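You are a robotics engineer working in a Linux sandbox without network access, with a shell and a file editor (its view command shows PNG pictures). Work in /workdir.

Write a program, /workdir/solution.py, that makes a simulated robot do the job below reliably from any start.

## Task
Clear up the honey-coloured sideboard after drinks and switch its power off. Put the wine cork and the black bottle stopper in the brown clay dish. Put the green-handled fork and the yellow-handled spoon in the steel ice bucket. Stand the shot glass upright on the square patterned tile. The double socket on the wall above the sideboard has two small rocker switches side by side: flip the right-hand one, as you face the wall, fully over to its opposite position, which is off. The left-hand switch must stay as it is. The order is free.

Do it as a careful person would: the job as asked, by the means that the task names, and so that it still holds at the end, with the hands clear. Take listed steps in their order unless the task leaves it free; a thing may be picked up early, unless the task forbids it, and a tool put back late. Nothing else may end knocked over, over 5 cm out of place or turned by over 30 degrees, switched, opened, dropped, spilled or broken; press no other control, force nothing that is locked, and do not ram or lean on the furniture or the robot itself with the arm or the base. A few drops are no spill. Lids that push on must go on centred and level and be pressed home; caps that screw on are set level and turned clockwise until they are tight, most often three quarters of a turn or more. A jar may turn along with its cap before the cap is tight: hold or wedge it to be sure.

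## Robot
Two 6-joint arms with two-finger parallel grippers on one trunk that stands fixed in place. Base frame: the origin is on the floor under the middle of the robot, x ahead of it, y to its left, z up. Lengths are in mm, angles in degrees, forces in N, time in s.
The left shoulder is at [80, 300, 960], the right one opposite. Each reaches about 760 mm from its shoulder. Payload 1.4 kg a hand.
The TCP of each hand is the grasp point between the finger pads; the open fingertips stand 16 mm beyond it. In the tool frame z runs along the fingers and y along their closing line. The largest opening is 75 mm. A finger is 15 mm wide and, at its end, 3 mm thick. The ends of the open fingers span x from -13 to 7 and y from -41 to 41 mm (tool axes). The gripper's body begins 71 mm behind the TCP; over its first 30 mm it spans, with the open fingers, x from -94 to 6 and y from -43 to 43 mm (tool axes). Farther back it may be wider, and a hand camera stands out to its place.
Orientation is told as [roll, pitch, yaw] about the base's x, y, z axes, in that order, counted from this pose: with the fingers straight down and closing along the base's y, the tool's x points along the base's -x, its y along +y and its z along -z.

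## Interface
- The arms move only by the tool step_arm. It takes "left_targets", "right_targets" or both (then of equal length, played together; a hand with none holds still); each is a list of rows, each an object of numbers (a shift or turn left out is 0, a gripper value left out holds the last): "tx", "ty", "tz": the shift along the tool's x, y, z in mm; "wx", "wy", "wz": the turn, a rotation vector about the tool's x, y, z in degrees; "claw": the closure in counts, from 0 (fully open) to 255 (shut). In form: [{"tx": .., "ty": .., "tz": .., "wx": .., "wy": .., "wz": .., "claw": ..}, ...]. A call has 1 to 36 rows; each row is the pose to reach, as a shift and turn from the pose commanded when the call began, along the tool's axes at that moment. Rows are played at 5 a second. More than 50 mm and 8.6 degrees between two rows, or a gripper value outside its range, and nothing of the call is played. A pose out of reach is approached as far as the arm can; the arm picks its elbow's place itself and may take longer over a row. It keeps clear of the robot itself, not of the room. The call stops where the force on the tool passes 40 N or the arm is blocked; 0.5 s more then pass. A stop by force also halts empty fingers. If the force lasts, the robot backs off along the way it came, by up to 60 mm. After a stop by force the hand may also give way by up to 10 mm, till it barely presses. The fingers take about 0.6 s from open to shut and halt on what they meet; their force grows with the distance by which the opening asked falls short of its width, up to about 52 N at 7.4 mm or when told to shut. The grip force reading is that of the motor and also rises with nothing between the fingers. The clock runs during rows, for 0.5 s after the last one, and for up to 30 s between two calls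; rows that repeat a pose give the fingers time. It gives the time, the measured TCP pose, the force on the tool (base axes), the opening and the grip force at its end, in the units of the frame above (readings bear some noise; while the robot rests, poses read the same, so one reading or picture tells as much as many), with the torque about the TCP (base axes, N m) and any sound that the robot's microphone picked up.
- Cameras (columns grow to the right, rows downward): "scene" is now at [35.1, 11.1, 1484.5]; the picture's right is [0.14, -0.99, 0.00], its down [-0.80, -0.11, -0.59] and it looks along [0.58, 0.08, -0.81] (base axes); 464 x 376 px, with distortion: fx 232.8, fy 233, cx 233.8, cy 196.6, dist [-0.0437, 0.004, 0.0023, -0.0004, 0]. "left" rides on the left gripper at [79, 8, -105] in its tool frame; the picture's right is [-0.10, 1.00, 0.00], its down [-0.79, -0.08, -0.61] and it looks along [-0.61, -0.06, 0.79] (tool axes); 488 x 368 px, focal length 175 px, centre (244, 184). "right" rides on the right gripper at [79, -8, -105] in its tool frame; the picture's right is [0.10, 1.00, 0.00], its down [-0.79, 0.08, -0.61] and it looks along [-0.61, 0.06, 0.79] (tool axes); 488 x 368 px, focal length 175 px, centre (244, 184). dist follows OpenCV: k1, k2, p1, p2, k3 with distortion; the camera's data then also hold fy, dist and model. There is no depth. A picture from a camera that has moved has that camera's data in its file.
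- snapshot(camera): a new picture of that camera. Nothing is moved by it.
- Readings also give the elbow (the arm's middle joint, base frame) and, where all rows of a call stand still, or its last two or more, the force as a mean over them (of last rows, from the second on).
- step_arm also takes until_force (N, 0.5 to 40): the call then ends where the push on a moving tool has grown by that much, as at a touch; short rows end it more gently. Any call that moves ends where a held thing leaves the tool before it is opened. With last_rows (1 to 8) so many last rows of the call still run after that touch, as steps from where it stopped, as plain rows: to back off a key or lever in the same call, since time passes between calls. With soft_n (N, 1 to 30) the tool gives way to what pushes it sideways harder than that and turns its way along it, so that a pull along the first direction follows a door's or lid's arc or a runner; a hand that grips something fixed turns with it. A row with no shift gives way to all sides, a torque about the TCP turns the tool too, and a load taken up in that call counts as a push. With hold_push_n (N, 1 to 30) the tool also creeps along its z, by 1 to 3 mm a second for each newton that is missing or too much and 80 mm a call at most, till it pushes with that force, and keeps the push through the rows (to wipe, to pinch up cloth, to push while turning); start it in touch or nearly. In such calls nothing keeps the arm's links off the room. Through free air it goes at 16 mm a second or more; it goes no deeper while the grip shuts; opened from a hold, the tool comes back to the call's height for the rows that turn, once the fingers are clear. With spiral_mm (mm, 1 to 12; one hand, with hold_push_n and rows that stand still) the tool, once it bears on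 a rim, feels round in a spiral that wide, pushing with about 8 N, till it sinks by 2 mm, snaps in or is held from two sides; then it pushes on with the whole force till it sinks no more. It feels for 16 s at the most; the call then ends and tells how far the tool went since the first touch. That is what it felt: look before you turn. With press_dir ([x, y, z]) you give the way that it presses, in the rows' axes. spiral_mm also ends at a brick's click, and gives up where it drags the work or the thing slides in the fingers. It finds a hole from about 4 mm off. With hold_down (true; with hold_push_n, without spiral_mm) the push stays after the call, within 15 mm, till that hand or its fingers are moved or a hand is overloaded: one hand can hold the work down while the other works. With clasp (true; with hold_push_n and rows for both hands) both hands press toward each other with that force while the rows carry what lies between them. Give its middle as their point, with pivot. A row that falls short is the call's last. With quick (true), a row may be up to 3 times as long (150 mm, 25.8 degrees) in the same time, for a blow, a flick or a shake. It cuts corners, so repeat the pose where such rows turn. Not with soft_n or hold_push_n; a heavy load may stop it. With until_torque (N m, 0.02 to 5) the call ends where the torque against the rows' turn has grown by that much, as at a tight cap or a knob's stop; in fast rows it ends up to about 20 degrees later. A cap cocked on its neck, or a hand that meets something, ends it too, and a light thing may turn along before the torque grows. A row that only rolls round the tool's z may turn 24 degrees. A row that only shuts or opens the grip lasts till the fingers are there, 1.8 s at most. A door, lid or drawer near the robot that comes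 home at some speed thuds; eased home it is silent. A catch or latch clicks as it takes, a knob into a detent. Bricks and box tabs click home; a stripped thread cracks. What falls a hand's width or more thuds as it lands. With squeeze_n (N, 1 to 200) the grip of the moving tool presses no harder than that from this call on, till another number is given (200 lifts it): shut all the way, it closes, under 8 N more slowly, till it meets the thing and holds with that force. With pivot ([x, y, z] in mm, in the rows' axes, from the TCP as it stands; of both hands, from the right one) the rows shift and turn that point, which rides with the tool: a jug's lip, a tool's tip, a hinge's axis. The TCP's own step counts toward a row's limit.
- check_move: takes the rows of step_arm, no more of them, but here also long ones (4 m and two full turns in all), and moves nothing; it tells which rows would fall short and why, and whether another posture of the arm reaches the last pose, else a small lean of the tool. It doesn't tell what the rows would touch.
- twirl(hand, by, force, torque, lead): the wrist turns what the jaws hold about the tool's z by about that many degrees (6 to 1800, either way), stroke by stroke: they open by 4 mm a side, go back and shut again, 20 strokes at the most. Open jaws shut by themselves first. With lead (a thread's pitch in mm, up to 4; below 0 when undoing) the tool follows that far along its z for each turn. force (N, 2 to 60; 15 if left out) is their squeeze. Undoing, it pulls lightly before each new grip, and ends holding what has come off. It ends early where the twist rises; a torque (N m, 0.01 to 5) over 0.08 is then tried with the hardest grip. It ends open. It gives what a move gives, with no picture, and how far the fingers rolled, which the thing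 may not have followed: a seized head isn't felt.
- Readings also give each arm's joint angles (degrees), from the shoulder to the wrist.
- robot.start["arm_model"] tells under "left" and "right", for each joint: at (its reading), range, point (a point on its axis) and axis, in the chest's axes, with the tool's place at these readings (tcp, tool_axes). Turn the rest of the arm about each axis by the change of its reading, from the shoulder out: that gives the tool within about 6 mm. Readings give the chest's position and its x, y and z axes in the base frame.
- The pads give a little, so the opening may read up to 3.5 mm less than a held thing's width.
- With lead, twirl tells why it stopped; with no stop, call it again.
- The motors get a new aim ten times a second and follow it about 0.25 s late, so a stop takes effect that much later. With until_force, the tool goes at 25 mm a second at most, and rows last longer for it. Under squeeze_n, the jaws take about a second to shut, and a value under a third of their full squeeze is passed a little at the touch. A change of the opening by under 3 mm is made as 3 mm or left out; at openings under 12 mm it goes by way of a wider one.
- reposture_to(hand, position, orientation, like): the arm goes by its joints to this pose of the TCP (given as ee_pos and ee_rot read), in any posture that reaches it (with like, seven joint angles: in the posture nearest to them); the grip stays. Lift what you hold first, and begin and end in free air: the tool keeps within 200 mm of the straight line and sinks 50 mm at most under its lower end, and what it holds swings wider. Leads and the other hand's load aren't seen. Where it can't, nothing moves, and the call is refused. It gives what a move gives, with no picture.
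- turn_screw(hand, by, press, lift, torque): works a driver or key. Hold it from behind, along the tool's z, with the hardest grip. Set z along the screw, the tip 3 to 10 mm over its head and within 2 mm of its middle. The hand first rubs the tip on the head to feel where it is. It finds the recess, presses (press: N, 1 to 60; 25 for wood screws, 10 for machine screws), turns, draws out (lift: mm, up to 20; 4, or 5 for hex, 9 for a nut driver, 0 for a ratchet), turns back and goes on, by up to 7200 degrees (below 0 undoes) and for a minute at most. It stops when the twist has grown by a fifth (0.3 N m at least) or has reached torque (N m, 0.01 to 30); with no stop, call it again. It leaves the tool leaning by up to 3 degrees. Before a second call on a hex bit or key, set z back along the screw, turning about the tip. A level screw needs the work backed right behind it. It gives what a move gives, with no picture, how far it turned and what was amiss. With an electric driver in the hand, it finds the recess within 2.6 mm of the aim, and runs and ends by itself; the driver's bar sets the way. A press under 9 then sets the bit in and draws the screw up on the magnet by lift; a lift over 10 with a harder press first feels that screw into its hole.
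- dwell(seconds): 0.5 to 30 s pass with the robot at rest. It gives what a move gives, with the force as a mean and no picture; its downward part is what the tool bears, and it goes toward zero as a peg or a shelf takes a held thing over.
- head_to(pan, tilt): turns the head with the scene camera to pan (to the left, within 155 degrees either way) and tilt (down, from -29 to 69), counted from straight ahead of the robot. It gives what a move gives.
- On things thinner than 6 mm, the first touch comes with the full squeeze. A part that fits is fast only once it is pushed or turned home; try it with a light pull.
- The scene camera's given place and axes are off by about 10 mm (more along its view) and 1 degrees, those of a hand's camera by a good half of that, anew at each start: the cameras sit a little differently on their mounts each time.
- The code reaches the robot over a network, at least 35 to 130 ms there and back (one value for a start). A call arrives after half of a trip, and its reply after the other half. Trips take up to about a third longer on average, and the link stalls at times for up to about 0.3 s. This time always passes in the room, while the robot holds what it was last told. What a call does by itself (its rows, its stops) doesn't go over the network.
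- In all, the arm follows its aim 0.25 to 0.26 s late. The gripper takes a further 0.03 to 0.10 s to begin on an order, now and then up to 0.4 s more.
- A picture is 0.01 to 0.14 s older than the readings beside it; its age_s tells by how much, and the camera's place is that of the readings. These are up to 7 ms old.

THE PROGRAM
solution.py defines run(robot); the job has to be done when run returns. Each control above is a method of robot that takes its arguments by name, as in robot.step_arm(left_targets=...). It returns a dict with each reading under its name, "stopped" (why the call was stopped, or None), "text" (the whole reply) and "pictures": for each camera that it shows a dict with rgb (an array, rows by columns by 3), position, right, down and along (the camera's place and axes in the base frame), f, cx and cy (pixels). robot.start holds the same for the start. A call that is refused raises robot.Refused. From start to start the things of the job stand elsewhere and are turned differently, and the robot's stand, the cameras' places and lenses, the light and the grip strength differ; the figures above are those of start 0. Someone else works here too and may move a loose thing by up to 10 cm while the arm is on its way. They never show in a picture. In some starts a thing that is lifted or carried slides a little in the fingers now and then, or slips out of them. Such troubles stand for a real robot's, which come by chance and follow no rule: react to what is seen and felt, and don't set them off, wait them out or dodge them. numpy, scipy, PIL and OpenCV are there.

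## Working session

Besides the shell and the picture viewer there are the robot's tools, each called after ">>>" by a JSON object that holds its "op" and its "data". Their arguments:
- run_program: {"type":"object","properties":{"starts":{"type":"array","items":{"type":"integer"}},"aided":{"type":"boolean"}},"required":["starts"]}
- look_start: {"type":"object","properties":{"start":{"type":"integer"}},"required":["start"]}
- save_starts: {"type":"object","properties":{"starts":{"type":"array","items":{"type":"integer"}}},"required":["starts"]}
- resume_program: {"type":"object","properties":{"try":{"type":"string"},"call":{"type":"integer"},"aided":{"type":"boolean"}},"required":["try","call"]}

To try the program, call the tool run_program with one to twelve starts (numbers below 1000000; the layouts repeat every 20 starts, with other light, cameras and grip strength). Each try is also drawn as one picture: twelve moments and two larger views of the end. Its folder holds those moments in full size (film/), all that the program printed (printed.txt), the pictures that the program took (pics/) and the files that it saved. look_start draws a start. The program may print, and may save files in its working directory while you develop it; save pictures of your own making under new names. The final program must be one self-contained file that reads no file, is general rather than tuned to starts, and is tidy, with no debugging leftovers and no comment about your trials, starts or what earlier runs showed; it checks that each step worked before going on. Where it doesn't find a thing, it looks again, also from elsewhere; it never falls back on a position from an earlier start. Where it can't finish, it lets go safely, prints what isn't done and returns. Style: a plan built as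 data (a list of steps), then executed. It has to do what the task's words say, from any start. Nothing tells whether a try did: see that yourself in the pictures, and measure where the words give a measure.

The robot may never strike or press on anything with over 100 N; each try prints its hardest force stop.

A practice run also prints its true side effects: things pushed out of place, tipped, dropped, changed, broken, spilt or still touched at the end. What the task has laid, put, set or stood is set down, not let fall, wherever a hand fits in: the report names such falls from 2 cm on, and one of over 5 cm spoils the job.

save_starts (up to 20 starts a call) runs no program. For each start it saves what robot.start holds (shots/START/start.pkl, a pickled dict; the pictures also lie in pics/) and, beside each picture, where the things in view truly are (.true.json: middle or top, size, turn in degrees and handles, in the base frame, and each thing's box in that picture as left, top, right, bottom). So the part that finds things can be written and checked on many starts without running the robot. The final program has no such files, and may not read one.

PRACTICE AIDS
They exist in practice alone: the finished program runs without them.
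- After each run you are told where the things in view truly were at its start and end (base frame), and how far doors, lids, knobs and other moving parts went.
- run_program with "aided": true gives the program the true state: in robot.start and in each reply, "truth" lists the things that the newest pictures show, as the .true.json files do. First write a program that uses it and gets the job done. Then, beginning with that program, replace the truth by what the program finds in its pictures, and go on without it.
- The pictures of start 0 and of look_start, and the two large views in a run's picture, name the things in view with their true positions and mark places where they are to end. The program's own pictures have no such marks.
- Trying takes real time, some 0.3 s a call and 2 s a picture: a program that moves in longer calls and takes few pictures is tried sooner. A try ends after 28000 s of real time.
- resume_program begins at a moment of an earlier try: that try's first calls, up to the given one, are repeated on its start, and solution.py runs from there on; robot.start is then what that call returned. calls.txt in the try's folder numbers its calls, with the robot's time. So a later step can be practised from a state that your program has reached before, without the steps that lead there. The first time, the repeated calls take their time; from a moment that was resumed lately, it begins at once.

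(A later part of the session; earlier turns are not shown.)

```bash
cd /workdir; cat src/70_steps.py; cat src/60_job.py
```

```text
# ---------------------------------------------------------------- the plan

class FindSideboard:
    """Step: find the mat, on which all measuring rests."""

    def __str__(self):
        return 'find the sideboard'

    def is_done(self, job):
        return job.mat is not None

    def carry_out(self, job):
        job.find_sideboard()


@dataclass(frozen=True)
class Calibrate:
    """Step: learn how far an arm and its camera truly are from their readings."""
    arm: int

    def __str__(self):
        return f'calibrate the {("left", "right")[self.arm]} arm'

    def is_done(self, job):
        return job.arms[self.arm].calibrated

    def carry_out(self, job):
        job.calibrate(job.arms[self.arm])


@dataclass(frozen=True)
class Put:
    """Step: bring a thing into the dish or the bucket, or onto the tile."""
    kind: Kind
    holder: Kind

    EASY = 9.0           # a transfer that costs more is first made easier by laying the thing elsewhere

    def __str__(self):
        return f'put the {self.kind.name} {"on" if self.holder is TILE else "in"} the {self.holder.name}'

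    def is_done(self, job):
        thing, holder = job.things.get(self.kind), job.things.get(self.holder)
        if self.holder is BUCKET:
            return self.kind in job.in_bucket
        if not thing or not holder:
            return False
        off = apart(thing.position, holder.position)
        return off < 22 and thing.axis[2] > 0.95 if self.holder is TILE else off < 52

    def carry_out(self, job):
        def goal():
            return place_in(job.thing(self.holder))

        def stopover():
            holder = job.thing(self.holder).position
            homeward = min(((arm.linkage.shoulder - holder) * [1, 1, 0] for arm in job.ready_arms), key=np.linalg.norm)
            return place_on_mat(job.mat, job.space(self.kind), holder + 210 * unit(homeward), bearing(homeward))

        job.search(self.holder, self.holder)
        job.search(self.kind, self.holder)
        if self.holder is BUCKET and not job.thing(BUCKET).exact:
            job.inspect(BUCKET)
        if self.is_done(job):
            return
        direct = job.best_transfer(self.kind, goal(), job.ready_arms)
        if (not direct or direct.cost > self.EASY) and (not direct or self.kind not in job.relaid):
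            detour = job.best_transfer(self.kind, stopover(), job.ready_arms)
            if detour and (not direct or detour.cost < direct.cost):
                job.relaid.add(self.kind)
                job.take(detour.arm, self.kind, stopover)
                job.set_down(stopover)
                return
        if not direct:
            raise Setback(f'no way to take the {self.kind.name}')
        job.take(direct.arm, self.kind, goal)
        job.set_down(goal, self.holder)


class SwitchOff:
    """Step: press the raised half of the right-hand rocker. A click and a changed look are signs that it flipped."""

    HEIGHTS = (6.5, 9, 4.5)            # where to press, counted from the rocker's pivot
    MOST_FORCE = 34.0

    def __str__(self):
        return 'flip the right-hand switch'

    def is_done(self, job):
        return job.signs_of_flip >= 2

    def carry_out(self, job):
        job.search_socket()
        inward = job.mat.inward

        def plan(arm, height):
            return plan_press(arm, job.socket + job.mat.frame[:3, :3] @ RIGHT_ROCKER + height * UP, inward, job.space())

        def look_from(distance, height):
            cost, tool = plan(arm, height)
            if not np.isfinite(cost):
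                raise Setback('the switch is out of reach')
            aimed_at = job.socket
            job.travel(arm, shifted(tool, -distance * inward), 0)
            return job.look_at_socket(arm), shifted(tool, job.socket - aimed_at)

        arm = min(job.ready_arms, key=lambda arm: plan(arm, 0)[0])
        halves = [look_from(distance, 0)[0] for distance in (HOVER + 20, HOVER - 10, 35)]
        if not job.signs_of_flip:
            job.raised_half = np.median(halves)
        for height in self.HEIGHTS:
            tool = look_from(30, height * job.raised_half)[1]
            job.signs_of_flip += self.press(arm, tool, inward)
            arm.glide(shifted(tool, -35 * inward))
            job.signs_of_flip += job.look_at_socket(arm) != job.raised_half
            if self.is_done(job):
                return
        raise Setback('the switch does not flip')

    def press(self, arm, tool, inward):
        arm.settle(shifted(tool, -14 * inward), 1.5)
        arm.glide(shifted(tool, -3 * inward), GENTLE / 3)
        way = arm.linkage.joints(shifted(tool, -2 * inward)) - arm.linkage.joints(shifted(tool, -5 * inward))
        way /= max(1, np.abs(way).max() / 1.2)
        for _ in range(22):
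            if arm.clicked or -arm.force @ inward > self.MOST_FORCE or arm.aim[2] + way[2] < 0:
                break
            if not succeeds(arm.play, [arm.aim + way * part for part in (0.5, 1, 1, 1)]):
                break
        return arm.clicked


PLAN = [FindSideboard(), Calibrate(0), Calibrate(1), Put(FORK, BUCKET), Put(SPOON, BUCKET), Put(STOPPER, DISH),
        Put(CORK, DISH), Put(GLASS, TILE), SwitchOff()]
ROUNDS, TRIES = 3, 3


def succeeds(action, *arguments):
    try:
        action(*arguments)
    except Setback as setback:
        print(f'Setback: {setback}')
        return False
    return True


def attempt(job, step):
    """Tries the step, then leaves the hands empty and clear and takes a fresh look at everything."""
    went_well = succeeds(step.carry_out, job)
    for _ in range(TRIES):
        if job.mat is None or ((went_well or succeeds(job.recover)) and succeeds(job.survey)):
            return
        went_well = False


def can_start(job, step):
    if isinstance(step, FindSideboard):
        return True
    return job.mat is not None if isinstance(step, Calibrate) else bool(job.ready_arms)


def run(robot):
    job = Job(robot)
    for step in PLAN * ROUNDS:
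        for _ in range(TRIES):
            if can_start(job, step) and not step.is_done(job):
                attempt(job, step)
    for step in PLAN:
        if not step.is_done(job):
            print(f'Not done: {step}')


# ---------------------------------------------------------------- looking, taking and setting down

# Hand poses from which an arm is calibrated: swing, reach, height, tilt, wrist yaw and roll.
CALIBRATION_POSES = [(10, 340, 200, 5, 0, 0), (-10, 400, 190, 20, 0, 90), (10, 420, 220, 35, -20, 55),
                     (0, 450, 200, 45, 0, 0), (-10, 420, 220, 35, 20, -55), (10, 400, 190, 20, 0, -90),
                     (-12, 350, 180, 0, 18, -30), (12, 440, 190, 25, -18, 30)]
SQUEEZE = 35.0


def is_near(tool, other, distance, angle):
    step = inverse(tool) @ other
    return np.linalg.norm(step[:3, 3]) < distance and np.linalg.norm(turn_vector(step[:3, :3])) < angle


class Job:
    """The robot with all that it knows of the sideboard."""

    def __init__(self, robot):
        self.robot = robot
        self.arms = [Arm(robot, side) for side in ('left', 'right')]
        self.head_correction, self.head_balance = np.eye(4), ColourBalance()
        self.mat, self.socket, self.things, self.clutter = None, None, {}, []
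        self.in_bucket, self.relaid, self.searched, self.mirages = {}, set(), [], []
        self.raised_half, self.signs_of_flip = 0, 0
        self.working, self.load = None, None           # the arm that is out, and the thing in its tool's frame

    @property
    def ready_arms(self):
        return [arm for arm in self.arms if arm.calibrated]

    # ---- looking

    def picture(self, camera):
        return View(self.robot.snapshot(camera=camera)['pictures'][camera])

    def mat_points(self):
        if self.mat is None:
            return box(np.arange(350, 750, 10), np.arange(-300, 700, 10), [TOP])
        return self.mat.point(*combinations(np.arange(20, MAT_DEPTH - 10, 8), np.arange(20, MAT_LENGTH / 2, 8)))

    def head_view(self):
        view, arm = self.picture('scene'), self.working
        view.pose = view.stated @ self.head_correction
        if arm:
            hide_hand(view, arm.tool, arm.opening, self.load)
            hide_arm(view, arm.linkage.bones(arm.joints), arm.tool)
        self.head_balance.apply(view, self.mat_points())
        return view

    def turn_head(self, point):
        way = point - self.robot.start['pictures']['scene']['position']
        self.robot.head_to(pan=float(bearing(way)), tilt=float(tilt_of(unit(way)) - 90))

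    def hand_view(self, arm):
        """A picture from the arm's camera; the mat's edges in it improve the arm's calibration."""
        view, linkage = self.picture(arm.side), arm.linkage
        view.joints = arm.joints
        linkage.place_view(view)
        hide_hand(view, arm.tool, arm.opening, self.load)
        arm.balance.apply(view, self.mat_points())
        if arm.calibrated:
            linkage.sightings += [(view.joints, *sighting) for sighting in self.mat.sight_edges(view, 1.5)]
            linkage.learn(self.mat)
            linkage.place_view(view)
        return view

    def look(self, view, sought=(), followed=()):
        """Brings what is known of the things up to date with the view; gives those that it shows."""
        view.hidden |= silhouette(view, self.clutter, 2)
        close = view.eye[2] < TOP + 550
        sight = Sight(view, self.mat, () if close else self.mirages)
        stowed = {kind for kind, piece in self.in_bucket.items() if piece.exact}
        seen = sight.measure(self.things, set(sought) - stowed, followed)
        for kind, thing in seen.items():
            known = self.things.get(kind)
            if close or not known or not known.exact or thing.distance(known) > 14:
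                self.things[kind] = replace(thing, exact=close)
            self.in_bucket.pop(kind, None)
        if BUCKET in seen:
            self.note_cutlery(sight.cutlery_in(seen[BUCKET]), close)
        return seen

    def note_cutlery(self, pieces, close):
        """Keeps track of what stands in the bucket; a piece that a close look misses is sought elsewhere again."""
        for kind in (FORK, SPOON):
            elsewhere = kind in self.things or (self.load and self.load.kind is kind)
            if kind in pieces and not elsewhere and (close or kind not in self.in_bucket):
                self.in_bucket[kind] = replace(pieces[kind], exact=close)
            elif kind in self.in_bucket and close:
                self.in_bucket[kind] = replace(self.in_bucket[kind], exact=False)

    def survey(self):
        """With the hands out of the way, looks for everything anew."""
        self.park()
        view = self.head_view()
        sight = Sight(copy.deepcopy(view), self.mat)
        self.clutter = sight.find_clutter(self.things | sight.measure(self.things, FLOORS))
        self.look(view, KINDS)

    def look_down_on(self, point, sought):
        """Looks for the kinds with a hand's camera from above the point; gives the things seen."""
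        arms = [self.working] if self.load else self.ready_arms
        plans = [(*plan_lookout(arm, point, self.space(), arm.opening, self.load_balls()), arm) for arm in arms]
        cost, tool, arm = min(plans, key=lambda plan: plan[0] - (plan[2] is self.working))
        if not np.isfinite(cost):
            return {}
        self.travel(arm, tool)
        return self.look(self.hand_view(arm), sought)

    def search(self, kind, holder):
        """Looks from above for a thing that the head camera misses: in its holder first, then all over the mat."""
        height = 0 if BUCKET in self.things else BUCKET.places.max()
        points = [rim_of(self.things[holder])] if holder in self.things else []
        if self.searched.count(kind) < 2:
            points += list(self.mat.point(*combinations([110, 260], np.arange(60, 700, 190)), height))
        for point in points:
            if kind in self.things or kind in self.in_bucket:
                return
            self.look_down_on(point, [kind])
        self.searched.append(kind)

    def find_sideboard(self):
        """Tucks the arms away and finds the mat, turning the head if need be."""
        for arm in self.arms:
            arm.move([TUCKED, arm.parked], opening=FULL_OPEN)
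        for pan, tilt in ((5, 50), (25, 45), (-15, 45), (45, 50), (-35, 50)):
            self.robot.head_to(pan=pan, tilt=tilt)
            view = self.head_view()
            self.mat = find_mat(view)
            if self.mat:
                self.turn_head(self.mat.point(MAT_DEPTH, 250))
                self.head_correction = head_correction([view, self.head_view()], self.mat)
                self.socket = find_socket(self.head_view(), self.mat)
                return
        raise Setback('the sideboard is not in sight')

    def search_socket(self):
        for along in (0, -300, 300, 600):
            if self.socket is None:
                self.turn_head(self.mat.point(MAT_DEPTH, along, 250))
                self.socket = find_socket(self.head_view(), self.mat)
                self.turn_head(self.mat.point(MAT_DEPTH, 250))
        if self.socket is None:
            raise Setback('the socket is not in sight')

    def look_at_socket(self, arm):
        """Measures the socket anew and tells which half of the right-hand rocker stands out."""
        view = self.hand_view(arm)
        socket = find_pin_holes(view, self.mat, self.socket)
        if socket is None:
            raise Setback('the socket is not where it seemed to be')
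        self.socket = socket
        return raised_half(view, self.mat, socket)

    def calibrate(self, arm):
        linkage, views = arm.linkage, []
        middle = bearing(self.mat.point(120, 170) - linkage.shoulder)
        for swing, reach, height, tilt, yaw, roll in CALIBRATION_POSES:
            spot = linkage.shoulder * [1, 1, 0] + reach * heading(middle + swing) + (TOP + height) * UP
            tool = pose(spot, tool_axes(middle + swing, tilt, yaw) @ about(2, roll))
            if arm.reaches(tool):
                self.travel(arm, tool, FULL_OPEN)
                views.append(self.hand_view(arm))
        tips = find_fingertips(views, views[0].project(carry(linkage.tool(views[0].joints), linkage.SIGHTED_TIPS)))
        linkage.tips = None if tips is None else views[0].rays(tips)
        for tolerance in (9, 2):
            linkage.sightings = []
            for view in views:
                linkage.place_view(view)
                linkage.sightings += [(view.joints, *sighting) for sighting in self.mat.sight_edges(view, tolerance)]
            linkage.learn(self.mat)
        arm.calibrated = len(linkage.sightings) >= 16
        if not arm.calibrated:
            raise Setback(f'the {arm.side} hand camera does not find the edges of the mat')

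    # ---- moving

    def space(self, without=None):
        wall = MAT_DEPTH + 60 if self.socket is None else self.mat.local(self.socket)[0]
        things = [thing for kind, thing in (self.in_bucket | self.things).items() if kind is not without]
        return Space(self.mat, wall, things, self.clutter)

    def load_balls(self):
        return self.load and placed_balls(self.load.pose, thing_balls(self.load.kind))

    def travel(self, arm, tool, opening=None):
        if self.working is not arm:
            self.park()
        self.working = arm
        widest = max(opening or 0, arm.opening)
        route = plan_route(arm, arm.linkage.joints(tool), self.space(), widest, self.load_balls())
        arm.move(route, STEADY if self.load else BRISK, opening)
        self.check_hold()

    def park(self):
        arm = self.working
        if arm:
            arm.move(plan_route(arm, arm.parked, self.space(), arm.opening))
            self.working = None
            arm.retake_aim()

    def withdraw(self):
        """Draws the hand straight back and up, as far as it can reach."""
        arm = self.working
        for away in (lambda tool: backed(tool, 30), lambda tool: shifted(tool, 35 * UP)):
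            if arm.reaches(away(arm.tool)):
                arm.glide(away(arm.tool), STEADY)

    # ---- taking and setting down

    def thing(self, kind):
        if kind not in self.things:
            raise Setback(f'the {kind.name} is not in sight')
        return self.things[kind]

    def lose(self, kind):
        if kind not in FLOORS:
            self.mirages.append(self.things.pop(kind))
        return Setback(f'the {kind.name} is not where it was')

    def best_transfer(self, kind, place, arms):
        thing, transfers = self.thing(kind), []
        for arm in arms:
            transfers.append(plan_transfer(arm, kind, plan_grasps(arm, thing, self.space()), place, self.space(kind)))
        return min(filter(None, transfers), key=lambda transfer: transfer.cost, default=None)

    def approach(self, arm, kind, place):
        """Brings the open hand behind the thing, following it if it has been moved; gives the transfer that suits."""
        for attempt in range(5):
            transfer = self.best_transfer(kind, place(), [arm])
            if not transfer:
                raise Setback(f'no way to take the {kind.name}')
            if attempt and is_near(arm.tool, backed(transfer.grasp, HOVER), 20, 16):
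                return transfer
            self.travel(arm, backed(transfer.grasp, HOVER), open_width(kind))
            if kind not in self.look(self.hand_view(arm), [kind]):
                raise self.lose(kind)
        raise Setback(f'the {kind.name} does not stay put')

    def take(self, arm, kind, place):
        """Takes the thing with a grasp that suits the place it is meant for."""
        transfer = self.approach(arm, kind, place)
        before = self.things[kind]
        arm.settle(backed(transfer.grasp, HOVER), 4)
        arm.settle(backed(transfer.grasp, 30))
        if kind not in self.look(self.hand_view(arm), followed=[kind]) or self.things[kind].distance(before) > 10:
            raise Setback(f'the {kind.name} has moved')
        arm.settle(self.things[kind].pose @ inverse(transfer.in_hand))
        arm.grip(0, SQUEEZE)
        in_hand = inverse(arm.tool) @ self.things.pop(kind).pose
        if not kind.grip_width / 2 < arm.opening < kind.grip_width + 6:
            raise Setback(f'the fingers missed the {kind.name}')
        self.load = Thing(kind, shifted(transfer.in_hand, (in_hand - transfer.in_hand)[:3, 3] * [1, 0, 1]))
        arm.glide(shifted(arm.tool, 35 * UP))
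        self.check_hold()

    def check_hold(self):
        if self.load and self.working.opening < self.load.kind.grip_width / 3:
            kind, self.load = self.load.kind, None
            raise Setback(f'the {kind.name} slipped out')

    def inspect(self, holder):
        """Measures the holder from close above."""
        if holder not in self.look_down_on(rim_of(self.thing(holder)), [holder]):
            if holder not in self.look(self.head_view(), [holder]):
                raise self.lose(holder)

    def stays_put(self, holder):
        """Whether the holder under the full hand is still about where it was; a blocked view raises no doubt."""
        before = self.thing(holder)
        if holder is not BUCKET and holder in self.look(self.hand_view(self.working), followed=[holder]):
            return True
        view = self.head_view()
        blocked = Sight(view, self.mat).share(before) < 0.6
        seen = self.look(view, [holder])
        return seen[holder].distance(before) < 14 if holder in seen else blocked and holder is BUCKET

    def carry_over(self, place, holder):
        """Brings the load above its place, following the holder if it has been moved; gives the transfer."""
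        arm, kind = self.working, self.load.kind
        for trusted in (holder is None, True):
            held = Grasps(arm.tool[None], self.load.pose[None], np.zeros(1))
            transfer = plan_transfer(arm, kind, held, place(), self.space())
            if not transfer:
                raise Setback(f'no way to set the {kind.name} down')
            self.travel(arm, transfer.over)
            if trusted:
                return transfer
            before = self.things[holder].position
            if not self.stays_put(holder):
                self.inspect(holder)
                continue
            over, down = shifted(np.array([transfer.over, transfer.down]), self.things[holder].position - before)
            if arm.reaches(over) and arm.reaches(down):
                return replace(transfer, over=over, down=down)

    def set_down(self, place, holder=None):
        """Carries the load to the place, lowers it there and lets go. What stops it high up is avoided next time."""
        arm, kind = self.working, self.load.kind
        for _ in range(3):
            transfer = self.carry_over(place, holder)
            arm.settle(transfer.over, 3)
            height = arm.lower(shifted(transfer.down, -2 * UP))
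            self.check_hold()
            if height < 35:
                break
            lowest = min(carry(arm.tool @ self.load.pose, kind.corners), key=lambda corner: corner[2])
            self.clutter.append(np.linspace(lowest, lowest - height * UP, 10))
            arm.glide(transfer.over)
        else:
            raise Setback(f'something is in the way of the {kind.name}')
        arm.grip(release_width(kind))
        self.load = None
        if holder is not BUCKET:
            self.things[kind] = Thing(kind, transfer.down @ transfer.in_hand)
        arm.glide(backed(arm.tool, 55))
        if holder is BUCKET:
            self.inspect(BUCKET)
        elif kind not in self.look_down_on(self.things[kind].position, [kind]):
            del self.things[kind]

    def recover(self):
        """After a setback: sets down what is still held and draws the hand back."""
        arm = self.working
        if arm and self.load and arm.opening > self.load.kind.grip_width / 3:
            self.set_down(lambda: place_on_mat(self.mat, self.space(), arm.tool[:3, 3]))
        elif arm:
            self.load = None
            if arm.opening < 50:
                arm.grip(max(arm.opening + 18, 30))
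            self.withdraw()
```

```bash
cd /workdir; cat src/50_plan.py src/40_arm.py src/35_socket.py
```

```text
# ---------------------------------------------------------------- planning grasps, placings and routes

HOVER = 70.0                             # how far the hand waits behind a grasp, for a close look
MOST_GRASPS = 80
PAD_MIDDLE = -2.0                        # along the tool's x


@dataclass(frozen=True)
class Grasps:
    """Tool poses that take a thing, with the thing's pose in the tool's frame and what speaks against each."""
    tools: np.ndarray
    in_hand: np.ndarray
    costs: np.ndarray

    def __getitem__(self, which):
        return Grasps(self.tools[which], self.in_hand[which], self.costs[which])


@dataclass(frozen=True)
class Place:
    """Spots for a thing with what speaks against each, the height of their rim, and how it is to lie there."""
    spots: np.ndarray
    costs: np.ndarray
    rim: float
    manner: object


@dataclass(frozen=True)
class Transfer:
    """The tool's poses at the grasp, above the place and at the place."""
    arm: Arm
    grasp: np.ndarray
    in_hand: np.ndarray
    over: np.ndarray
    down: np.ndarray
    cost: float


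def tilt_of(vectors):
    return np.degrees(np.arccos(np.clip(vectors[..., 2], -1, 1)))


def within(values, limit, scale):
    return np.where(np.abs(values) <= limit, (values / scale) ** 2, np.inf)


def shortfall(values, enough, scale):
    return (np.maximum(enough - values, 0) / scale) ** 2


def as_usual(kind, axes):
    """Manner: just as the thing usually rests."""
    roll = tilt_of(-axes[..., 0]) % 180 if kind.flat else 0
    return within(tilt_of(axes[..., 2]) - kind.tilts[0], 5, 3) + within(wrap(2 * roll) / 2, 5, 3)


def any_way(kind, axes):
    """Manner: at best as the thing can rest, but it may also topple a little."""
    return within(np.abs(tilt_of(axes[..., 2])[..., None] - kind.tilts[:1 + (kind is STOPPER)]).min(-1), 50, 10)


def head_down(kind, axes):
    """Manner: on its head end, leaning a little."""
    return within(tilt_of(-axes[..., 2]) - 20, 15, 8)


def tool_axes(headings, tilts, slants):
    """Fingers that close across the heading, tilted toward it and slanted sideways."""
    return about(2, headings) @ about(0, slants) @ about(1, -tilts) @ FINGERS_DOWN


def backed(tools, distance):
    return tools @ pose([0, 0, -distance])


def open_width(kind):
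    return min(kind.grip_width + (20 if kind.flat else 32), FULL_OPEN)


def release_width(kind):
    return 12 + (kind.grip_width if kind.flat else 2 * kind.half_widths.max())


def lift_for_fingertips(tools, opening, floor):
    """How far the tools have to rise for the fingertips to stay above the floor."""
    corners = [(x, y * (opening / 2 + 3), 16) for x in (-4, 6) for y in (-1, 1)]
    return np.maximum(floor - carry(tools, corners)[..., 2].min(-1), 0)


def reach_cost(arm, stations):
    """Joint values for series of tool poses (n, stations), and what speaks against each series."""
    joints = arm.linkage.joints(stations)
    slack = np.minimum(arm.linkage.slack(joints), np.nan_to_num(joints[..., 2]) - 10).min(-1)
    twist = (np.nan_to_num(joints[..., 4:]) ** 2 / [60 ** 2, 130 ** 2]).sum(-1).max(-1)
    return joints, np.where(slack > 3, shortfall(slack, 25, 10) + twist, np.inf)


def hand_gap(arm, joints, opening, space):
    """The least gap round the arm at any of the stations; only the fingers may come down to the sideboard."""
    gaps = np.full(len(joints), np.inf)
    for station in np.swapaxes(joints, 0, 1):
        free = gaps >= 0
        if free.any():
            balls = arm.balls(station[free], opening)
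            to_room = space.gap_to_room(balls[:, balls[0, :, 3] > 6]) + 6
            gaps[free] = np.min([gaps[free], space.gap_to_things(balls), to_room], axis=0)
    return gaps


def gap_cost(gaps):
    return np.where(gaps >= 0, shortfall(gaps, 12, 4) + shortfall(gaps, 3, 1), np.inf)


def plan_grasps(arm, thing, space):
    """The best grasp for each way in which the thing can lie in the hand."""
    kind, tilts = thing.kind, np.arange(-45, 56, 7.5)
    if thing.standing:
        headings, slants = np.arange(0, 360, 15), [0]
    else:
        headings, slants = bearing(thing.axis) + np.array([0, 180]), np.arange(-2, 3) * (6 if kind.flat else 12)
    headings, tilts, slants, places = combinations(headings, tilts, slants, kind.grip_places)
    axes = tool_axes(headings, tilts, slants)
    tools = pose(thing.position + places[:, None] * thing.axis - axes @ [PAD_MIDDLE, 0, kind.grip_depth], axes)
    floor = carry(thing.pose, kind.corners)[:, 2].min() + (0 if kind.flat else 2)
    tools = shifted(tools, lift_for_fingertips(tools, open_width(kind), floor)[:, None] * UP)
    stations = np.stack([tools, *[backed(tools, d) for d in (15, 35, HOVER)], shifted(tools, 35 * UP)], 1)
    joints, costs = reach_cost(arm, stations)
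    costs += ((tilts - 5) / 30) ** 2 + (slants / (5 if kind.flat else 12)) ** 2 + 2 * (places != kind.grip_places[0])
    detours = np.abs(np.nan_to_num(joints[:, 3] - arm.joints)).max(1)
    costs += detours / 200 - 3 * ramp(detours, 14, 4)
    fit = np.isfinite(costs)
    if fit.any():
        costs[fit] += gap_cost(hand_gap(arm, joints[fit], open_width(kind), space))
    order = np.argsort(costs)[:np.isfinite(costs).sum()]
    grasps = Grasps(tools, inverse(tools) @ thing.pose, costs)[order]
    ways = np.c_[np.rint(grasps.in_hand[:, :3, 2] * 20) + 0, places[order]]
    return grasps[np.sort(np.unique(ways, axis=0, return_index=True)[1])[:MOST_GRASPS]]


def plan_transfer(arm, kind, grasps, place, space):
    """The cheapest way to bring the thing to the place with one of the grasps, or None."""
    headings, tilts, slants = combinations(np.arange(0, 360, 15), np.arange(-37.5, 85, 7.5), np.arange(-45, 46, 15))
    held = tool_axes(headings, tilts, slants) @ grasps.in_hand[:, None, :3, :3]
    costs = grasps.costs[:, None] + place.manner(kind, held) + (slants / 20) ** 2
    grasp, attitude = np.repeat(np.nonzero(np.isfinite(costs)), len(place.spots), axis=1)
    spot = np.arange(len(grasp)) % len(place.spots)
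    downs = kind.resting(place.spots[spot], held[grasp, attitude]) @ inverse(grasps.in_hand)[grasp]
    drops = lift_for_fingertips(downs, release_width(kind), place.spots[spot, 2])
    downs = shifted(downs, drops[:, None] * UP)
    costs = costs[grasp, attitude] + place.costs[spot] + within(drops, 12, 4) + reach_cost(arm, downs[:, None])[1]
    order, best = np.argsort(costs)[:np.isfinite(costs).sum()], None
    for some in np.array_split(order, len(order) // 250 + 1):
        if not len(some) or (best and costs[some[0]] > best.cost - 1.5):
            break
        rise = (place.rim + 22 - place.spots[spot[some], 2:]) * UP
        stations = np.stack([*[shifted(downs[some], part * rise) for part in (0, 0.25, 0.6, 1)],
                             backed(downs[some], 20), backed(downs[some], 55)], 1)
        joints, reach = reach_cost(arm, stations)
        fit = np.isfinite(reach)
        if not fit.any():
            continue
        some, stations = some[fit], stations[fit]
        load = placed_balls(stations[:, :4] @ grasps.in_hand[grasp[some], None], thing_balls(kind))
        load[..., 2] = np.maximum(load[..., 2], place.spots[spot[some], 2, None, None] + 14)
        gaps = np.minimum(hand_gap(arm, joints[fit], release_width(kind), space), space.gap_to_things(load).min(-1))
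        totals = costs[some] + reach[fit] / 2 + gap_cost(gaps)
        i = totals.argmin()
        if totals[i] < (best.cost if best else np.inf):
            chosen = grasps[grasp[some[i]]]
            best = Transfer(arm, chosen.tools, chosen.in_hand, stations[i, 3], stations[i, 0], totals[i])
    return best


def plan_press(arm, spot, inward, space):
    """The cost and the tool pose with which the leading edge of the shut fingers meets a spot on the wall."""
    headings, tilts = combinations(np.arange(-40, 41, 5), [70, 76, 102, 108, 114])
    axes = tool_axes(headings + bearing(inward), tilts, 0 * tilts)
    edges = np.c_[np.where(tilts > 90, 5.5, -3.5), 0 * tilts, np.full_like(tilts, 16)]
    tools = pose(spot - (axes @ edges[..., None])[..., 0], axes)
    joints, costs = reach_cost(arm, np.stack([shifted(tools, depth * inward) for depth in (-HOVER, -30, 2)], 1))
    costs += (headings / 20) ** 2 + ((tilts - 90) / 25) ** 2
    fit = np.isfinite(costs)
    if fit.any():
        costs[fit] += gap_cost(space.gap_to_things(arm.balls(joints[fit], 0)).min(-1))
    return costs.min(), tools[costs.argmin()]


def plan_lookout(arm, point, space, opening, load=None):
    """The cost and the tool pose from which the hand's camera looks steeply down on the point, past the fingers."""
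    tilts, rolls, distances, asides = combinations(np.arange(0, 56, 10), np.arange(-135, 136, 45), [180, 220, 260, 320],
                                                   [-0.35, 0.35])
    axes = tool_axes(bearing(point - arm.linkage.shoulder), tilts, 0) @ about(2, rolls)
    sights = unit(np.c_[np.full_like(asides, -0.3), asides, np.ones_like(asides)])
    tools = pose(point - (axes @ (arm.linkage.mount()[:3, 3] + distances[:, None] * sights)[..., None])[..., 0], axes)
    joints, costs = reach_cost(arm, tools[:, None])
    costs += within(tilt_of(-(axes @ sights[..., None])[..., 0]), 58, 25) + (distances / 220) ** 2
    costs += (load is not None) * (rolls / 30) ** 2
    fit = np.isfinite(costs)
    if fit.any():
        balls = arm.balls(joints[fit, 0], opening, load)
        costs[fit] += gap_cost(np.minimum(space.gap_to_things(balls, 27.0), space.gap_to_room(balls)) - 15)
    return costs.min(), tools[costs.argmin()]


def plan_route(arm, goal, space, opening, load=None):
    """Waypoints to the goal's joint values: the arm folds up on the way only as far as it has to."""
    if np.isnan(goal).any():
        raise Setback(f'the {arm.side} arm cannot reach')
    folding = np.array([0, 1, 1, 1, 0, 0])
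    first, second = (part[:, None] for part in combinations(*[[0, 0.08, 0.18, 0.35, 0.6, 1]] * 2))
    corners = np.broadcast_arrays(arm.joints, arm.joints + first * folding * (TUCKED - arm.joints),
                                  goal + second * folding * (TUCKED - goal), goal)
    paths = np.concatenate([np.linspace(a, b, count, axis=1)
                            for a, b, count in zip(corners, corners[1:], (7, 24, 7))], 1)
    balls = arm.balls(paths, opening, load)
    gaps = np.minimum(space.gap_to_things(balls, 35.0), space.gap_to_room(balls))
    tips = arm.linkage.tool(paths)[..., :3, 3]
    lengths = np.linalg.norm(np.diff(balls[..., :3], axis=1), axis=-1).max(-1)
    strain = 1 + shortfall(gaps, 35 if load is None else 22, 6) + (load is not None) * (tips[..., 2] - TOP) / 100
    free = gaps.min(1) >= np.minimum(gaps[:, [0, -1]].min(1) - 2, 6)
    costs = np.where(free, (lengths * strain[:, 1:]).sum(1), np.inf)
    if not np.isfinite(costs.min()):
        raise Setback(f'the {arm.side} arm finds no free way')
    return np.array([corner[costs.argmin()] for corner in corners[1:]])


def rim_of(holder):
    return holder.position + holder.kind.places.max() * UP


def place_in(holder):
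    """The place that the dish, the bucket or the tile offers."""
    floor = holder.position + FLOORS[holder.kind] * UP
    rim = rim_of(holder)[2]
    ring = heading(np.arange(0, 360, 45.0))
    if holder.kind is TILE:
        return Place(np.r_[[floor], floor + 10 * ring], np.r_[0, np.full(8, 3)], rim + 10, as_usual)
    if holder.kind is BUCKET:
        spots = np.r_[floor + 10 * ring[::2], floor + 22 * ring]
        return Place(np.r_[spots, spots + 12 * UP], np.repeat([0, 2], len(spots)), rim, head_down)
    return Place(np.r_[[floor], floor + 25 * ring], np.r_[8, 1.5 * ring[:, 0] ** 2], rim, any_way)


def place_on_mat(mat, space, wanted, pointing=None):
    """Free spots on the mat near the wanted one; cutlery is to point roughly the given way."""
    spots = mat.point(*combinations(np.arange(70, 240, 30), np.arange(70, MAT_LENGTH, 30)))
    costs = (np.linalg.norm(spots - wanted, axis=1) / 90) ** 2 + shortfall(space.points.query(spots)[0], 80, 20)
    best = np.argsort(costs)[:20]

    def manner(kind, axes):
        if pointing is None or not kind.flat:
            return as_usual(kind, axes)
        return as_usual(kind, axes) + within(wrap(bearing(axes[..., 2]) - pointing), 95, 35)

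    return Place(spots[best], costs[best], TOP + 15, manner)


# ---------------------------------------------------------------- moving an arm

BRISK, STEADY, GENTLE = 32.0, 22.0, 10.0           # mm from row to row
TUCKED = np.array([0, -25, 100, 75, 0, 0.0])


class Arm:
    """Moves one arm along joint paths, makes up for its friction and knows where it is."""

    BACKLASH = 0.14
    FRICTION = np.array([0.33, 0.75, 0.38, 0.3, 0.3, 0.28])     # degrees by which each joint trails its aim
    MOST_LEAD = FRICTION + 1.1                                   # keeps a blocked arm from pressing hard

    def __init__(self, robot, side):
        self.robot, self.side = robot, side
        self.linkage = Linkage(robot.start, side)
        self.parked = TUCKED + [65 if side == 'left' else -65, 0, 0, 0, 0, 0]
        self.aim, self.calibrated, self.balance = None, False, ColourBalance()
        self.read(robot.start)
        self.aim_known = True

    def read(self, reply):
        axes = Rotation.from_euler('xyz', reply[f'{self.side}_ee_rot'], degrees=True).as_matrix() @ FINGERS_DOWN
        self.joints = self.linkage.nominal_joints(pose(reply[f'{self.side}_ee_pos'], axes))
        if self.aim is None or reply.get('stopped'):
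            self.aim, self.aim_known = self.joints.copy(), False
        self.joints[0] -= np.clip(self.aim[0] - self.joints[0], -self.BACKLASH, self.BACKLASH)
        self.opening = reply[f'{self.side}_opening']
        self.force = np.array(reply.get(f'{self.side}_mean force', reply[f'{self.side}_force']))
        self.clicked = 'click' in str(reply.get('heard', ''))
        self.reply = reply

    @property
    def tool(self):
        return self.linkage.tool(self.joints)

    def reaches(self, tool):
        return self.linkage.slack(self.linkage.joints(tool)) > 1.5

    def play(self, aims, opening=None, **options):
        """Sends one call whose rows are the tool poses for these joint aims."""
        steps = inverse(self.linkage.nominal_tool(self.aim)) @ self.linkage.nominal_tool(np.array(aims))
        claw = {} if opening is None else {'claw': int(np.clip(255 * (1 - opening / FULL_OPEN), 0, 255))}
        rows = [dict(zip(('tx', 'ty', 'tz', 'wx', 'wy', 'wz'), map(float, row)), **claw)
                for row in np.c_[steps[:, :3, 3], turn_vector(steps[:, :3, :3])]]
        try:
            reply = self.robot.step_arm(**{f'{self.side}_targets': rows}, **options)
        except self.robot.Refused as refusal:
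            raise Setback(f'a move was refused: {refusal}') from refusal
        self.aim = aims[-1]
        self.read(reply)
        if reply['stopped']:
            raise Setback(f'the {self.side} arm stopped: {reply["stopped"]}')

    def paced(self, waypoints, pace):
        """The path from here through the waypoints, cut into rows that start and end softly."""
        corners = np.vstack([self.joints, waypoints])
        path = np.concatenate([np.linspace(a, b, 20) for a, b in zip(corners, corners[1:])])
        tools = self.linkage.nominal_tool(path)
        steps = inverse(tools[:-1]) @ tools[1:]
        rows = np.max([np.linalg.norm(steps[:, :3, 3], axis=1) / pace,
                       np.linalg.norm(turn_vector(steps[:, :3, :3]), axis=1) / min(pace / 4, 6.5),
                       np.abs(np.diff(path, axis=0)).max(1) / min(pace / 4, 6.5)], axis=0)
        progress = np.r_[0, np.cumsum(rows + 1e-9)]
        count = int(progress[-1] + 2)
        speeds = np.minimum(1, np.minimum(np.arange(count) + 1, count - np.arange(count)) / 2)
        times = np.r_[0, np.cumsum(speeds)] * progress[-1] / speeds.sum()
        return np.column_stack([np.interp(times, progress, column) for column in path.T])

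    def move(self, waypoints, pace=BRISK, opening=None):
        """Follows the waypoints; each joint's aim leads by what its friction holds it back."""
        if np.isnan(waypoints).any():
            raise Setback(f'the {self.side} arm cannot reach')
        path = self.paced(waypoints, pace)
        lead = np.clip(self.aim - self.joints, -self.MOST_LEAD, self.MOST_LEAD)
        excess = self.aim - self.joints - lead
        aims = list(np.linspace(self.aim, self.aim - excess, int(np.abs(excess).max() / 1.5) + 1)[1:])
        for before, here in zip(path, path[1:]):
            swung = np.clip(lead + 12 * (here - before), -self.FRICTION, self.FRICTION)
            lead = np.where((here - before) * (swung - lead) > 0, swung, lead)
            aims.append(here + lead)
        for part in np.array_split([*aims, aims[-1]], len(aims) // 24 + 1):
            self.play(part, opening)

    def glide(self, tool, pace=GENTLE):
        """Moves the tool along a straight line."""
        step = inverse(self.tool) @ tool
        parts = np.linspace(0, 1, 6)[1:, None]
        tools = self.tool @ pose(parts * step[:3, 3], turn(parts * turn_vector(step[:3, :3])))
        self.move(self.linkage.joints(tools), pace)

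    def settle(self, tool, tolerance=1.2):
        """Glides to the pose and corrects what is left."""
        for _ in range(4):
            self.glide(tool)
            miss = inverse(tool) @ self.tool
            if np.linalg.norm(miss[:3, 3]) < tolerance and np.linalg.norm(turn_vector(miss[:3, :3])) < 1.5:
                return

    def lower(self, tool):
        """Goes down to the pose in short steps, unless something bears the load sooner; gives the height left."""
        stalls = 0
        for _ in range(30):
            height = (self.tool - tool)[2, 3]
            if height < 1.5 or stalls == 2:
                break
            step = min(np.clip(height - 30, 5, 20), height)
            self.glide(shifted(tool, (height - step) * UP))
            stalls = stalls + 1 if (self.tool - tool)[2, 3] > height - step / 3 else 0
        self.play(np.linspace(self.aim, self.joints, 4)[1:])
        return height

    def grip(self, opening, squeeze=200):
        self.play([self.aim] * 3, opening, squeeze_n=squeeze)

    def retake_aim(self):
        """After a stop the commanded pose is only roughly known; this sets it anew. For free air only."""
        if self.aim_known:
            return
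        tool = self.linkage.nominal_tool(self.aim)
        angles = Rotation.from_matrix(tool[:3, :3] @ FINGERS_DOWN).as_euler('xyz', degrees=True)
        try:
            reply = self.robot.reposture_to(hand=self.side, position=tool[:3, 3].tolist(), orientation=angles.tolist(),
                                            like=list(self.reply[f'{self.side}_joint angles']))
        except self.robot.Refused:
            return
        self.aim_known = True
        self.read(reply)

    def balls(self, joints, opening, load=None):
        """Hand, load and links as balls (..., n, 4) at these joint values."""
        tools = self.linkage.tool(joints)
        hand = hand_balls(opening) if load is None else np.r_[hand_balls(opening), load]
        bones = self.linkage.bones(joints)
        parts = np.linspace(0, 1, 5)[:, None]
        links = bones[..., 1:2, :] * parts + bones[..., 2:, :] * (1 - parts)
        return np.concatenate([placed_balls(tools, hand), np.insert(links, 3, 62, axis=-1)], -2)


# ---------------------------------------------------------------- finding the socket

# Parts of the socket in the mat's axes, counted from the point midway between the pivots of its rockers.
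PLATE_MIDDLE, PLATE_SIZE = np.array([8, 0, -28]), np.array([144, 93])
PIN_HOLES = np.array([(4.5, y, -37.3) for y in (-42.4, -23.4, 23.4, 42.4)])
RIGHT_ROCKER = np.array([-4.0, -15, 0])


def find_socket(view, mat):
    """Roughly where the socket is, or None: the patch of its size on the wall that is bluer than all round it."""
    step = 3.0
    blueness = -tints(view.rgb)[..., 1:].sum(-1).astype(np.float32)
    plate = cv2.GaussianBlur(np.pad(np.ones(np.rint(PLATE_SIZE[::-1] / step).astype(int), np.float32), 7), (0, 0), 1.5)
    fits = []
    for wall in MAT_DEPTH + np.arange(20, 200, 10):
        cells = mat.point(wall, *np.meshgrid(np.arange(-500, MAT_LENGTH, step), np.arange(120, 520, step)))
        pixels = view.project(cells)
        flat = cv2.GaussianBlur(sample(blueness, pixels) - 2 * ~view.shows(pixels), (0, 0), 1).astype(np.float32)
        _, score, _, (u, v) = cv2.minMaxLoc(cv2.matchTemplate(flat, plate, cv2.TM_CCOEFF_NORMED))
        fits.append((score, cells[v:v + plate.shape[0], u:u + plate.shape[1]].mean((0, 1))))
    score, middle = max(fits, key=lambda fit: fit[0])
    return middle - mat.frame[:3, :3] @ PLATE_MIDDLE if score > 0.8 else None


def find_pin_holes(view, mat, near):
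    """Exactly where the socket is, or None, from its four pin holes in a close view."""
    shade = tints(view.rgb)[..., 0].astype(np.float32)
    dark = cv2.GaussianBlur(shade, (0, 0), 4) - cv2.GaussianBlur(shade, (0, 0), 1)
    holes = PIN_HOLES @ mat.frame[:3, :3].T
    trials = near + box(np.arange(-60, 61, 3), *[np.arange(-45, 46, 1.5)] * 2)
    scores = sample(dark * ~view.hidden, view.project(trials[:, None] + holes)).min(1)
    if scores.max() < 0.1:
        return None
    guess = trials[scores.argmax()]
    pixels = view.project(guess + holes)
    for _ in range(3):
        windows = pixels[:, None] + box(*[np.arange(-3, 3.1, 0.5)] * 2, [0])[:, :2]
        weights = np.maximum(sample(dark, windows), 0)[..., None] ** 2
        pixels = (windows * weights).sum(1) / weights.sum(1)
    fit = least_squares(lambda socket: (view.project(socket + holes) - pixels).ravel(), guess)
    return fit.x if np.abs(fit.fun).max() < 1.5 else None


def raised_half(view, mat, socket):
    """1 if the upper half of the right-hand rocker stands out, else -1; told from below by its shaded underside."""
    depths = np.arange(-8, 7, 0.1)
    points = box(depths, RIGHT_ROCKER[1] + np.arange(-4, 5), [-11]) @ mat.frame[:3, :3].T + socket
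    profile = np.log(sample(view.rgb[..., 2], view.project(points)).reshape(len(depths), -1).mean(1) + 4)
    return 1 if depths[ndimage.gaussian_filter1d(profile, 6, order=1).argmin()] > 0.9 else -1
```

```bash
cd /workdir; python3 -c "
from PIL import Image
import glob
names=['183_right','211_right','214_scene','248_scene']
ims=[Image.open('runs/014_start102/pics/%s.png'%n).convert('RGB').resize((488,368)) for n in names]
m=Image.new('RGB',(976,736))
for i,im in enumerate(ims): m.paste(im,((i%2)*488,(i//2)*368))
m.save('view/m.png')
"
```

```text
(no output)
```

View /workdir/view/m.png

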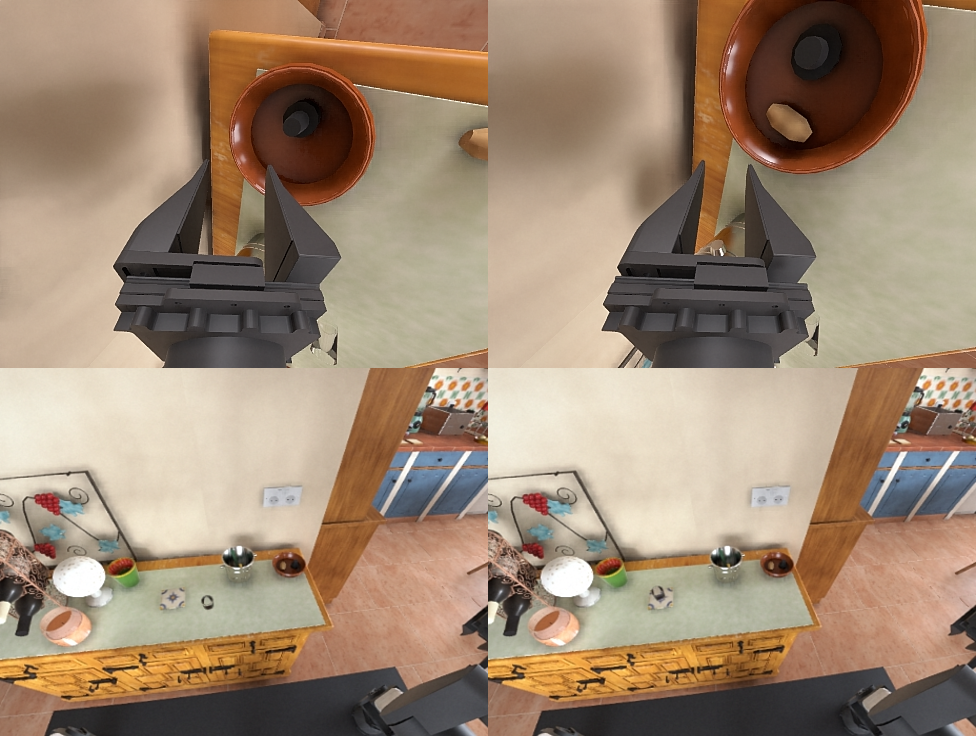

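```bash
cd /workdir; python3 -c "
from PIL import Image
names=['099_right','156_right']
ims=[Image.open('runs/014_start102/pics/%s.png'%n).convert('RGB') for n in names]
m=Image.new('RGB',(976,368))
for i,im in enumerate(ims): m.paste(im,((i%2)*488,(i//2)*368))
m.save('view/m.png')
"; ls runs/014_start108/pics | tail -30; cat runs/014_start108/printed.txt; tail -20 runs/014_start108/calls.txt; cat dev/hooks.py; cat dev/lib.py
```

```text
204_scene.json
204_scene.png
206_left.json
206_left.png
209_left.json
209_left.png
215_left.json
215_left.png
227_left.json
227_left.png
230_scene.json
230_scene.png
231_scene.json
231_scene.png
232_scene.json
232_scene.png
233_scene.json
233_scene.png
234_scene.json
234_scene.png
235_scene.json
235_scene.png
236_scene.json
236_scene.png
237_scene.json
237_scene.png
238_scene.json
238_scene.png
239_scene.json
239_scene.png
Setback: the switch is out of reach
Setback: the switch is out of reach
Setback: the switch is out of reach
Setback: the switch is out of reach
Setback: the switch is out of reach
Setback: the switch is out of reach
Setback: the switch is out of reach
Setback: the switch is out of reach
Setback: the switch is out of reach
Not done: flip the right-hand switch
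188 371.5 s step_arm
189 372.8 s step_arm
190 374.0 s step_arm
191 375.2 s step_arm
192 376.6 s step_arm
193 378.8 s step_arm
194 383.0 s step_arm
195 383.1 s snapshot
196 387.8 s step_arm
197 391.0 s step_arm
198 391.1 s snapshot
199 393.3 s snapshot
200 395.5 s snapshot
201 397.5 s snapshot
202 399.7 s snapshot
203 402.0 s snapshot
204 404.1 s snapshot
205 406.3 s snapshot
206 408.5 s snapshot
207 410.8 s snapshot

# ======== DEV ONLY: logging
import pickle,time as _time,traceback
np.set_printoptions(precision=1,suppress=True,linewidth=200)
_SAID=set();_F=open('debug.txt','w');_print=print
def print(*a):
    _print(*a,file=_F,flush=True)
    if str(a[0]).startswith(('Setback','Not done','end t','Trace')) and a[0] not in _SAID: _SAID.add(a[0]);_print(int(_S['t']),*[x if x.startswith('Trace') else x[:70] for x in map(str,a)])
    if str(a[0]).startswith('Setback'):
        _S['n']=_S.get('n',0)+1
        if _S['n']>7: raise RuntimeError('too many setbacks')
MOVES=[];LOG=[];_S={'t':0,'job':None,'truth':None}
if 'TRUTH' not in globals(): TRUTH={};SHOWN=set()
def _note(r):
    _S['t']=r.get('t',_S['t'])
    if r.get('pictures') and r.get('truth'):
        SHOWN.clear()
        for t in r['truth']: TRUTH[t['name']]=t;SHOWN.add(t['name'])
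class _Robot:
    def __init__(s,r): s.r=r;s.start=r.start;s.Refused=r.Refused;_note(r.start)
    def __getattr__(s,n):
        def call(**k):
            r=getattr(s.r,n)(**k);_note(r)
            if r.get('stopped'): print('  STOP',r['stopped'])
            for key in r:
                if 'sound' in key or 'hear' in key: print('  SOUND',key,r[key])
            if n=='snapshot': _S['pic']=r['pictures'][k['camera']]
            return r
        return call
def _wrap(cls,name,after):
    f=getattr(cls,name)
    def g(self,*a,**k):
        r=f(self,*a,**k);after(self,r,*a,**k);return r
    setattr(cls,name,g)
def _logview(job,view,arm=None):
    LOG.append(dict(t=_S['t'],side=arm.side if arm else 'scene',pic=_S['pic'],pose=view.pose.copy(),truth=dict(TRUTH),shown=set(SHOWN),mat=job.mat.frame if job.mat else None,hidden=np.packbits(view.hidden),gain=view.rgb.mean((0,1))/_S['pic']['rgb'].mean((0,1)),clutter=[c[::7] for c in job.clutter],
      tool=job.working.tool if job.working else None,bones=job.working.linkage.bones(job.working.joints) if job.working else None,opening=job.working.opening if job.working else None,
      load=(job.load.kind.name,job.load.pose) if job.load else None,things={k.name:t.pose for k,t in job.things.items()},socket=job.socket,calibrated=bool(arm and arm.calibrated),phase=_S.get('phase')))
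_wrap(Job,'hand_view',_logview);_wrap(Job,'head_view',_logview)
_wrap(Job,'calibrate',lambda j,r,a:print(f"{_S['t']:.0f} cal",a.side,len(a.linkage.sightings),'tips',a.linkage.tips is not None,a.linkage.errors[[3,4,5,6,7,8,12,13,14]],'res',np.percentile(a.linkage.learn(j.mat),[50,90,100])))
def _settled(a,r,tool,tol=1.2):
    m=inverse(tool)@a.tool
    if np.linalg.norm(m[:3,3])>tol+.5: print('  settle miss',(a.tool-tool)[:3,3],turn_vector(m[:3,:3]))
_wrap(Arm,'settle',_settled)
_wrap(Arm,'lower',lambda a,r,t:print(f'  lower left {r:.1f}',(a.tool-t)[:3,3],'open',a.opening))
_wrap(Arm,'grip',lambda a,r,o,s=0:print(f"  {_S['t']:.0f} grip {o:.0f} ->",a.opening,a.reply[a.side+'_finger_force'],'at',a.tool[:3,3],'tilt',tilt_of(-a.tool[:3,2]).round()))
def _pre(cls,name,say):
    f=getattr(cls,name)
    def g(self,*a,**k):
        _S['phase']=say(self,*a,**k);print(f"{_S['t']:.0f}",_S['phase']);return f(self,*a,**k)
    setattr(cls,name,g)
_pre(Job,'take',lambda j,arm,k,p:f'take {k.name} {arm.side} {j.things[k].position}')
_pre(Job,'set_down',lambda j,p,h=None:f'set_down {j.load.kind.name} {h.name if h else "mat"}')
_pre(SwitchOff,'carry_out',lambda s,j:'switch')
_play=Arm.play
def _p(a,aims,opening=None,**k):
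    e=dict(side=a.side,t=_S['t'],j0=a.joints.copy(),aim0=a.aim.copy(),aims=np.array(aims),phase=_S.get('phase'),goal=_S.get('goal'),known=a.aim_known)
    try: _play(a,aims,opening,**k)
    finally:
        e.update(j1=a.joints.copy(),force=a.force,opening=a.opening,tool=a.tool);MOVES.append(e)
        if _S.get('phase')=='switch' and len(aims)==4: print('   press',a.tool[:3,3],a.force,a.clicked)
Arm.play=_p
_move=Arm.move
def _m(a,w,*r,**k):
    _S['goal']=np.array(w)[-1]
    try: _move(a,w,*r,**k)
    finally: _S['goal']=None
Arm.move=_m
_pre(SwitchOff,'press',lambda s,a,t,i:'switch')
_wrap(Arm,'retake_aim',lambda a,r:None if a.aim_known else print('  AIM UNKNOWN'))
_TN={'wine cork':'wine cork','bottle stopper':'bottle stopper','fork':'tapas fork','spoon':'coffee spoon','shot glass':'shot glass','clay dish':'clay cazuela','ice bucket':'ice bucket','tile':'tile coaster'}
def _looked(job,seen,view,sought=(),followed=()):
    LOG[-1].update(seen={k.name:t.pose for k,t in seen.items()},sought=[k.name for k in sought],followed=[k.name for k in followed]);o=[]
    m=TRUTH.get('green table protector')
    for k,t in seen.items():
        tr=TRUTH.get(_TN[k.name])
        if tr and m:
            d=job.mat.local(t.position)[:2]-(np.array(tr['centre'][:2])-m['centre'][:2]+[174,595]);o.append(f'{k.name[-4:]} {d[0]:.0f},{d[1]:.0f}')
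        else: o.append(f'{k.name[-4:]} {t.position[0]:.0f},{t.position[1]:.0f}')
    print(f"  {_S['t']:.0f} #{len(LOG)-1}",LOG[-1]['side'],' | '.join(o),'MISSING' if set([*sought,*followed])-set(seen)-set(job.in_bucket) else '',*[k.name for k in [*sought,*followed] if k not in seen and k not in job.in_bucket],'in:',*[k.name for k in job.in_bucket])
_wrap(Job,'look',_looked)
_wrap(Job,'look_at_socket',lambda j,r,a:print(f"  {_S['t']:.0f} #{len(LOG)-1} socket",j.mat.local(j.socket),r,TRUTH.get('fourth socket switch',{}).get('now')))
_pre(Job,'look_down_on',lambda j,p,s:f'lookout {p}')
_pre(Job,'survey',lambda j:'survey')
_run=run
def run(robot):
    try: _run(_Robot(robot))
    except Exception: print('Traceback',traceback.format_exc()[-900:])
    finally:
        print('end t',_S['t'],'cpu',round(_time.process_time()));pickle.dump(LOG,open('log.pkl','wb'));pickle.dump(MOVES,open('moves.pkl','wb'))
import glob,sys,pickle,numpy as np
np.set_printoptions(precision=2,suppress=True,linewidth=200)
def load(upto='99'):
    g={'__name__':'__main__'}
    for f in sorted(glob.glob('/workdir/src/*.py')):
        if f.split('/')[-1][:2]<=upto: exec(compile(open(f).read(),f,'exec'),g)
    return g
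```

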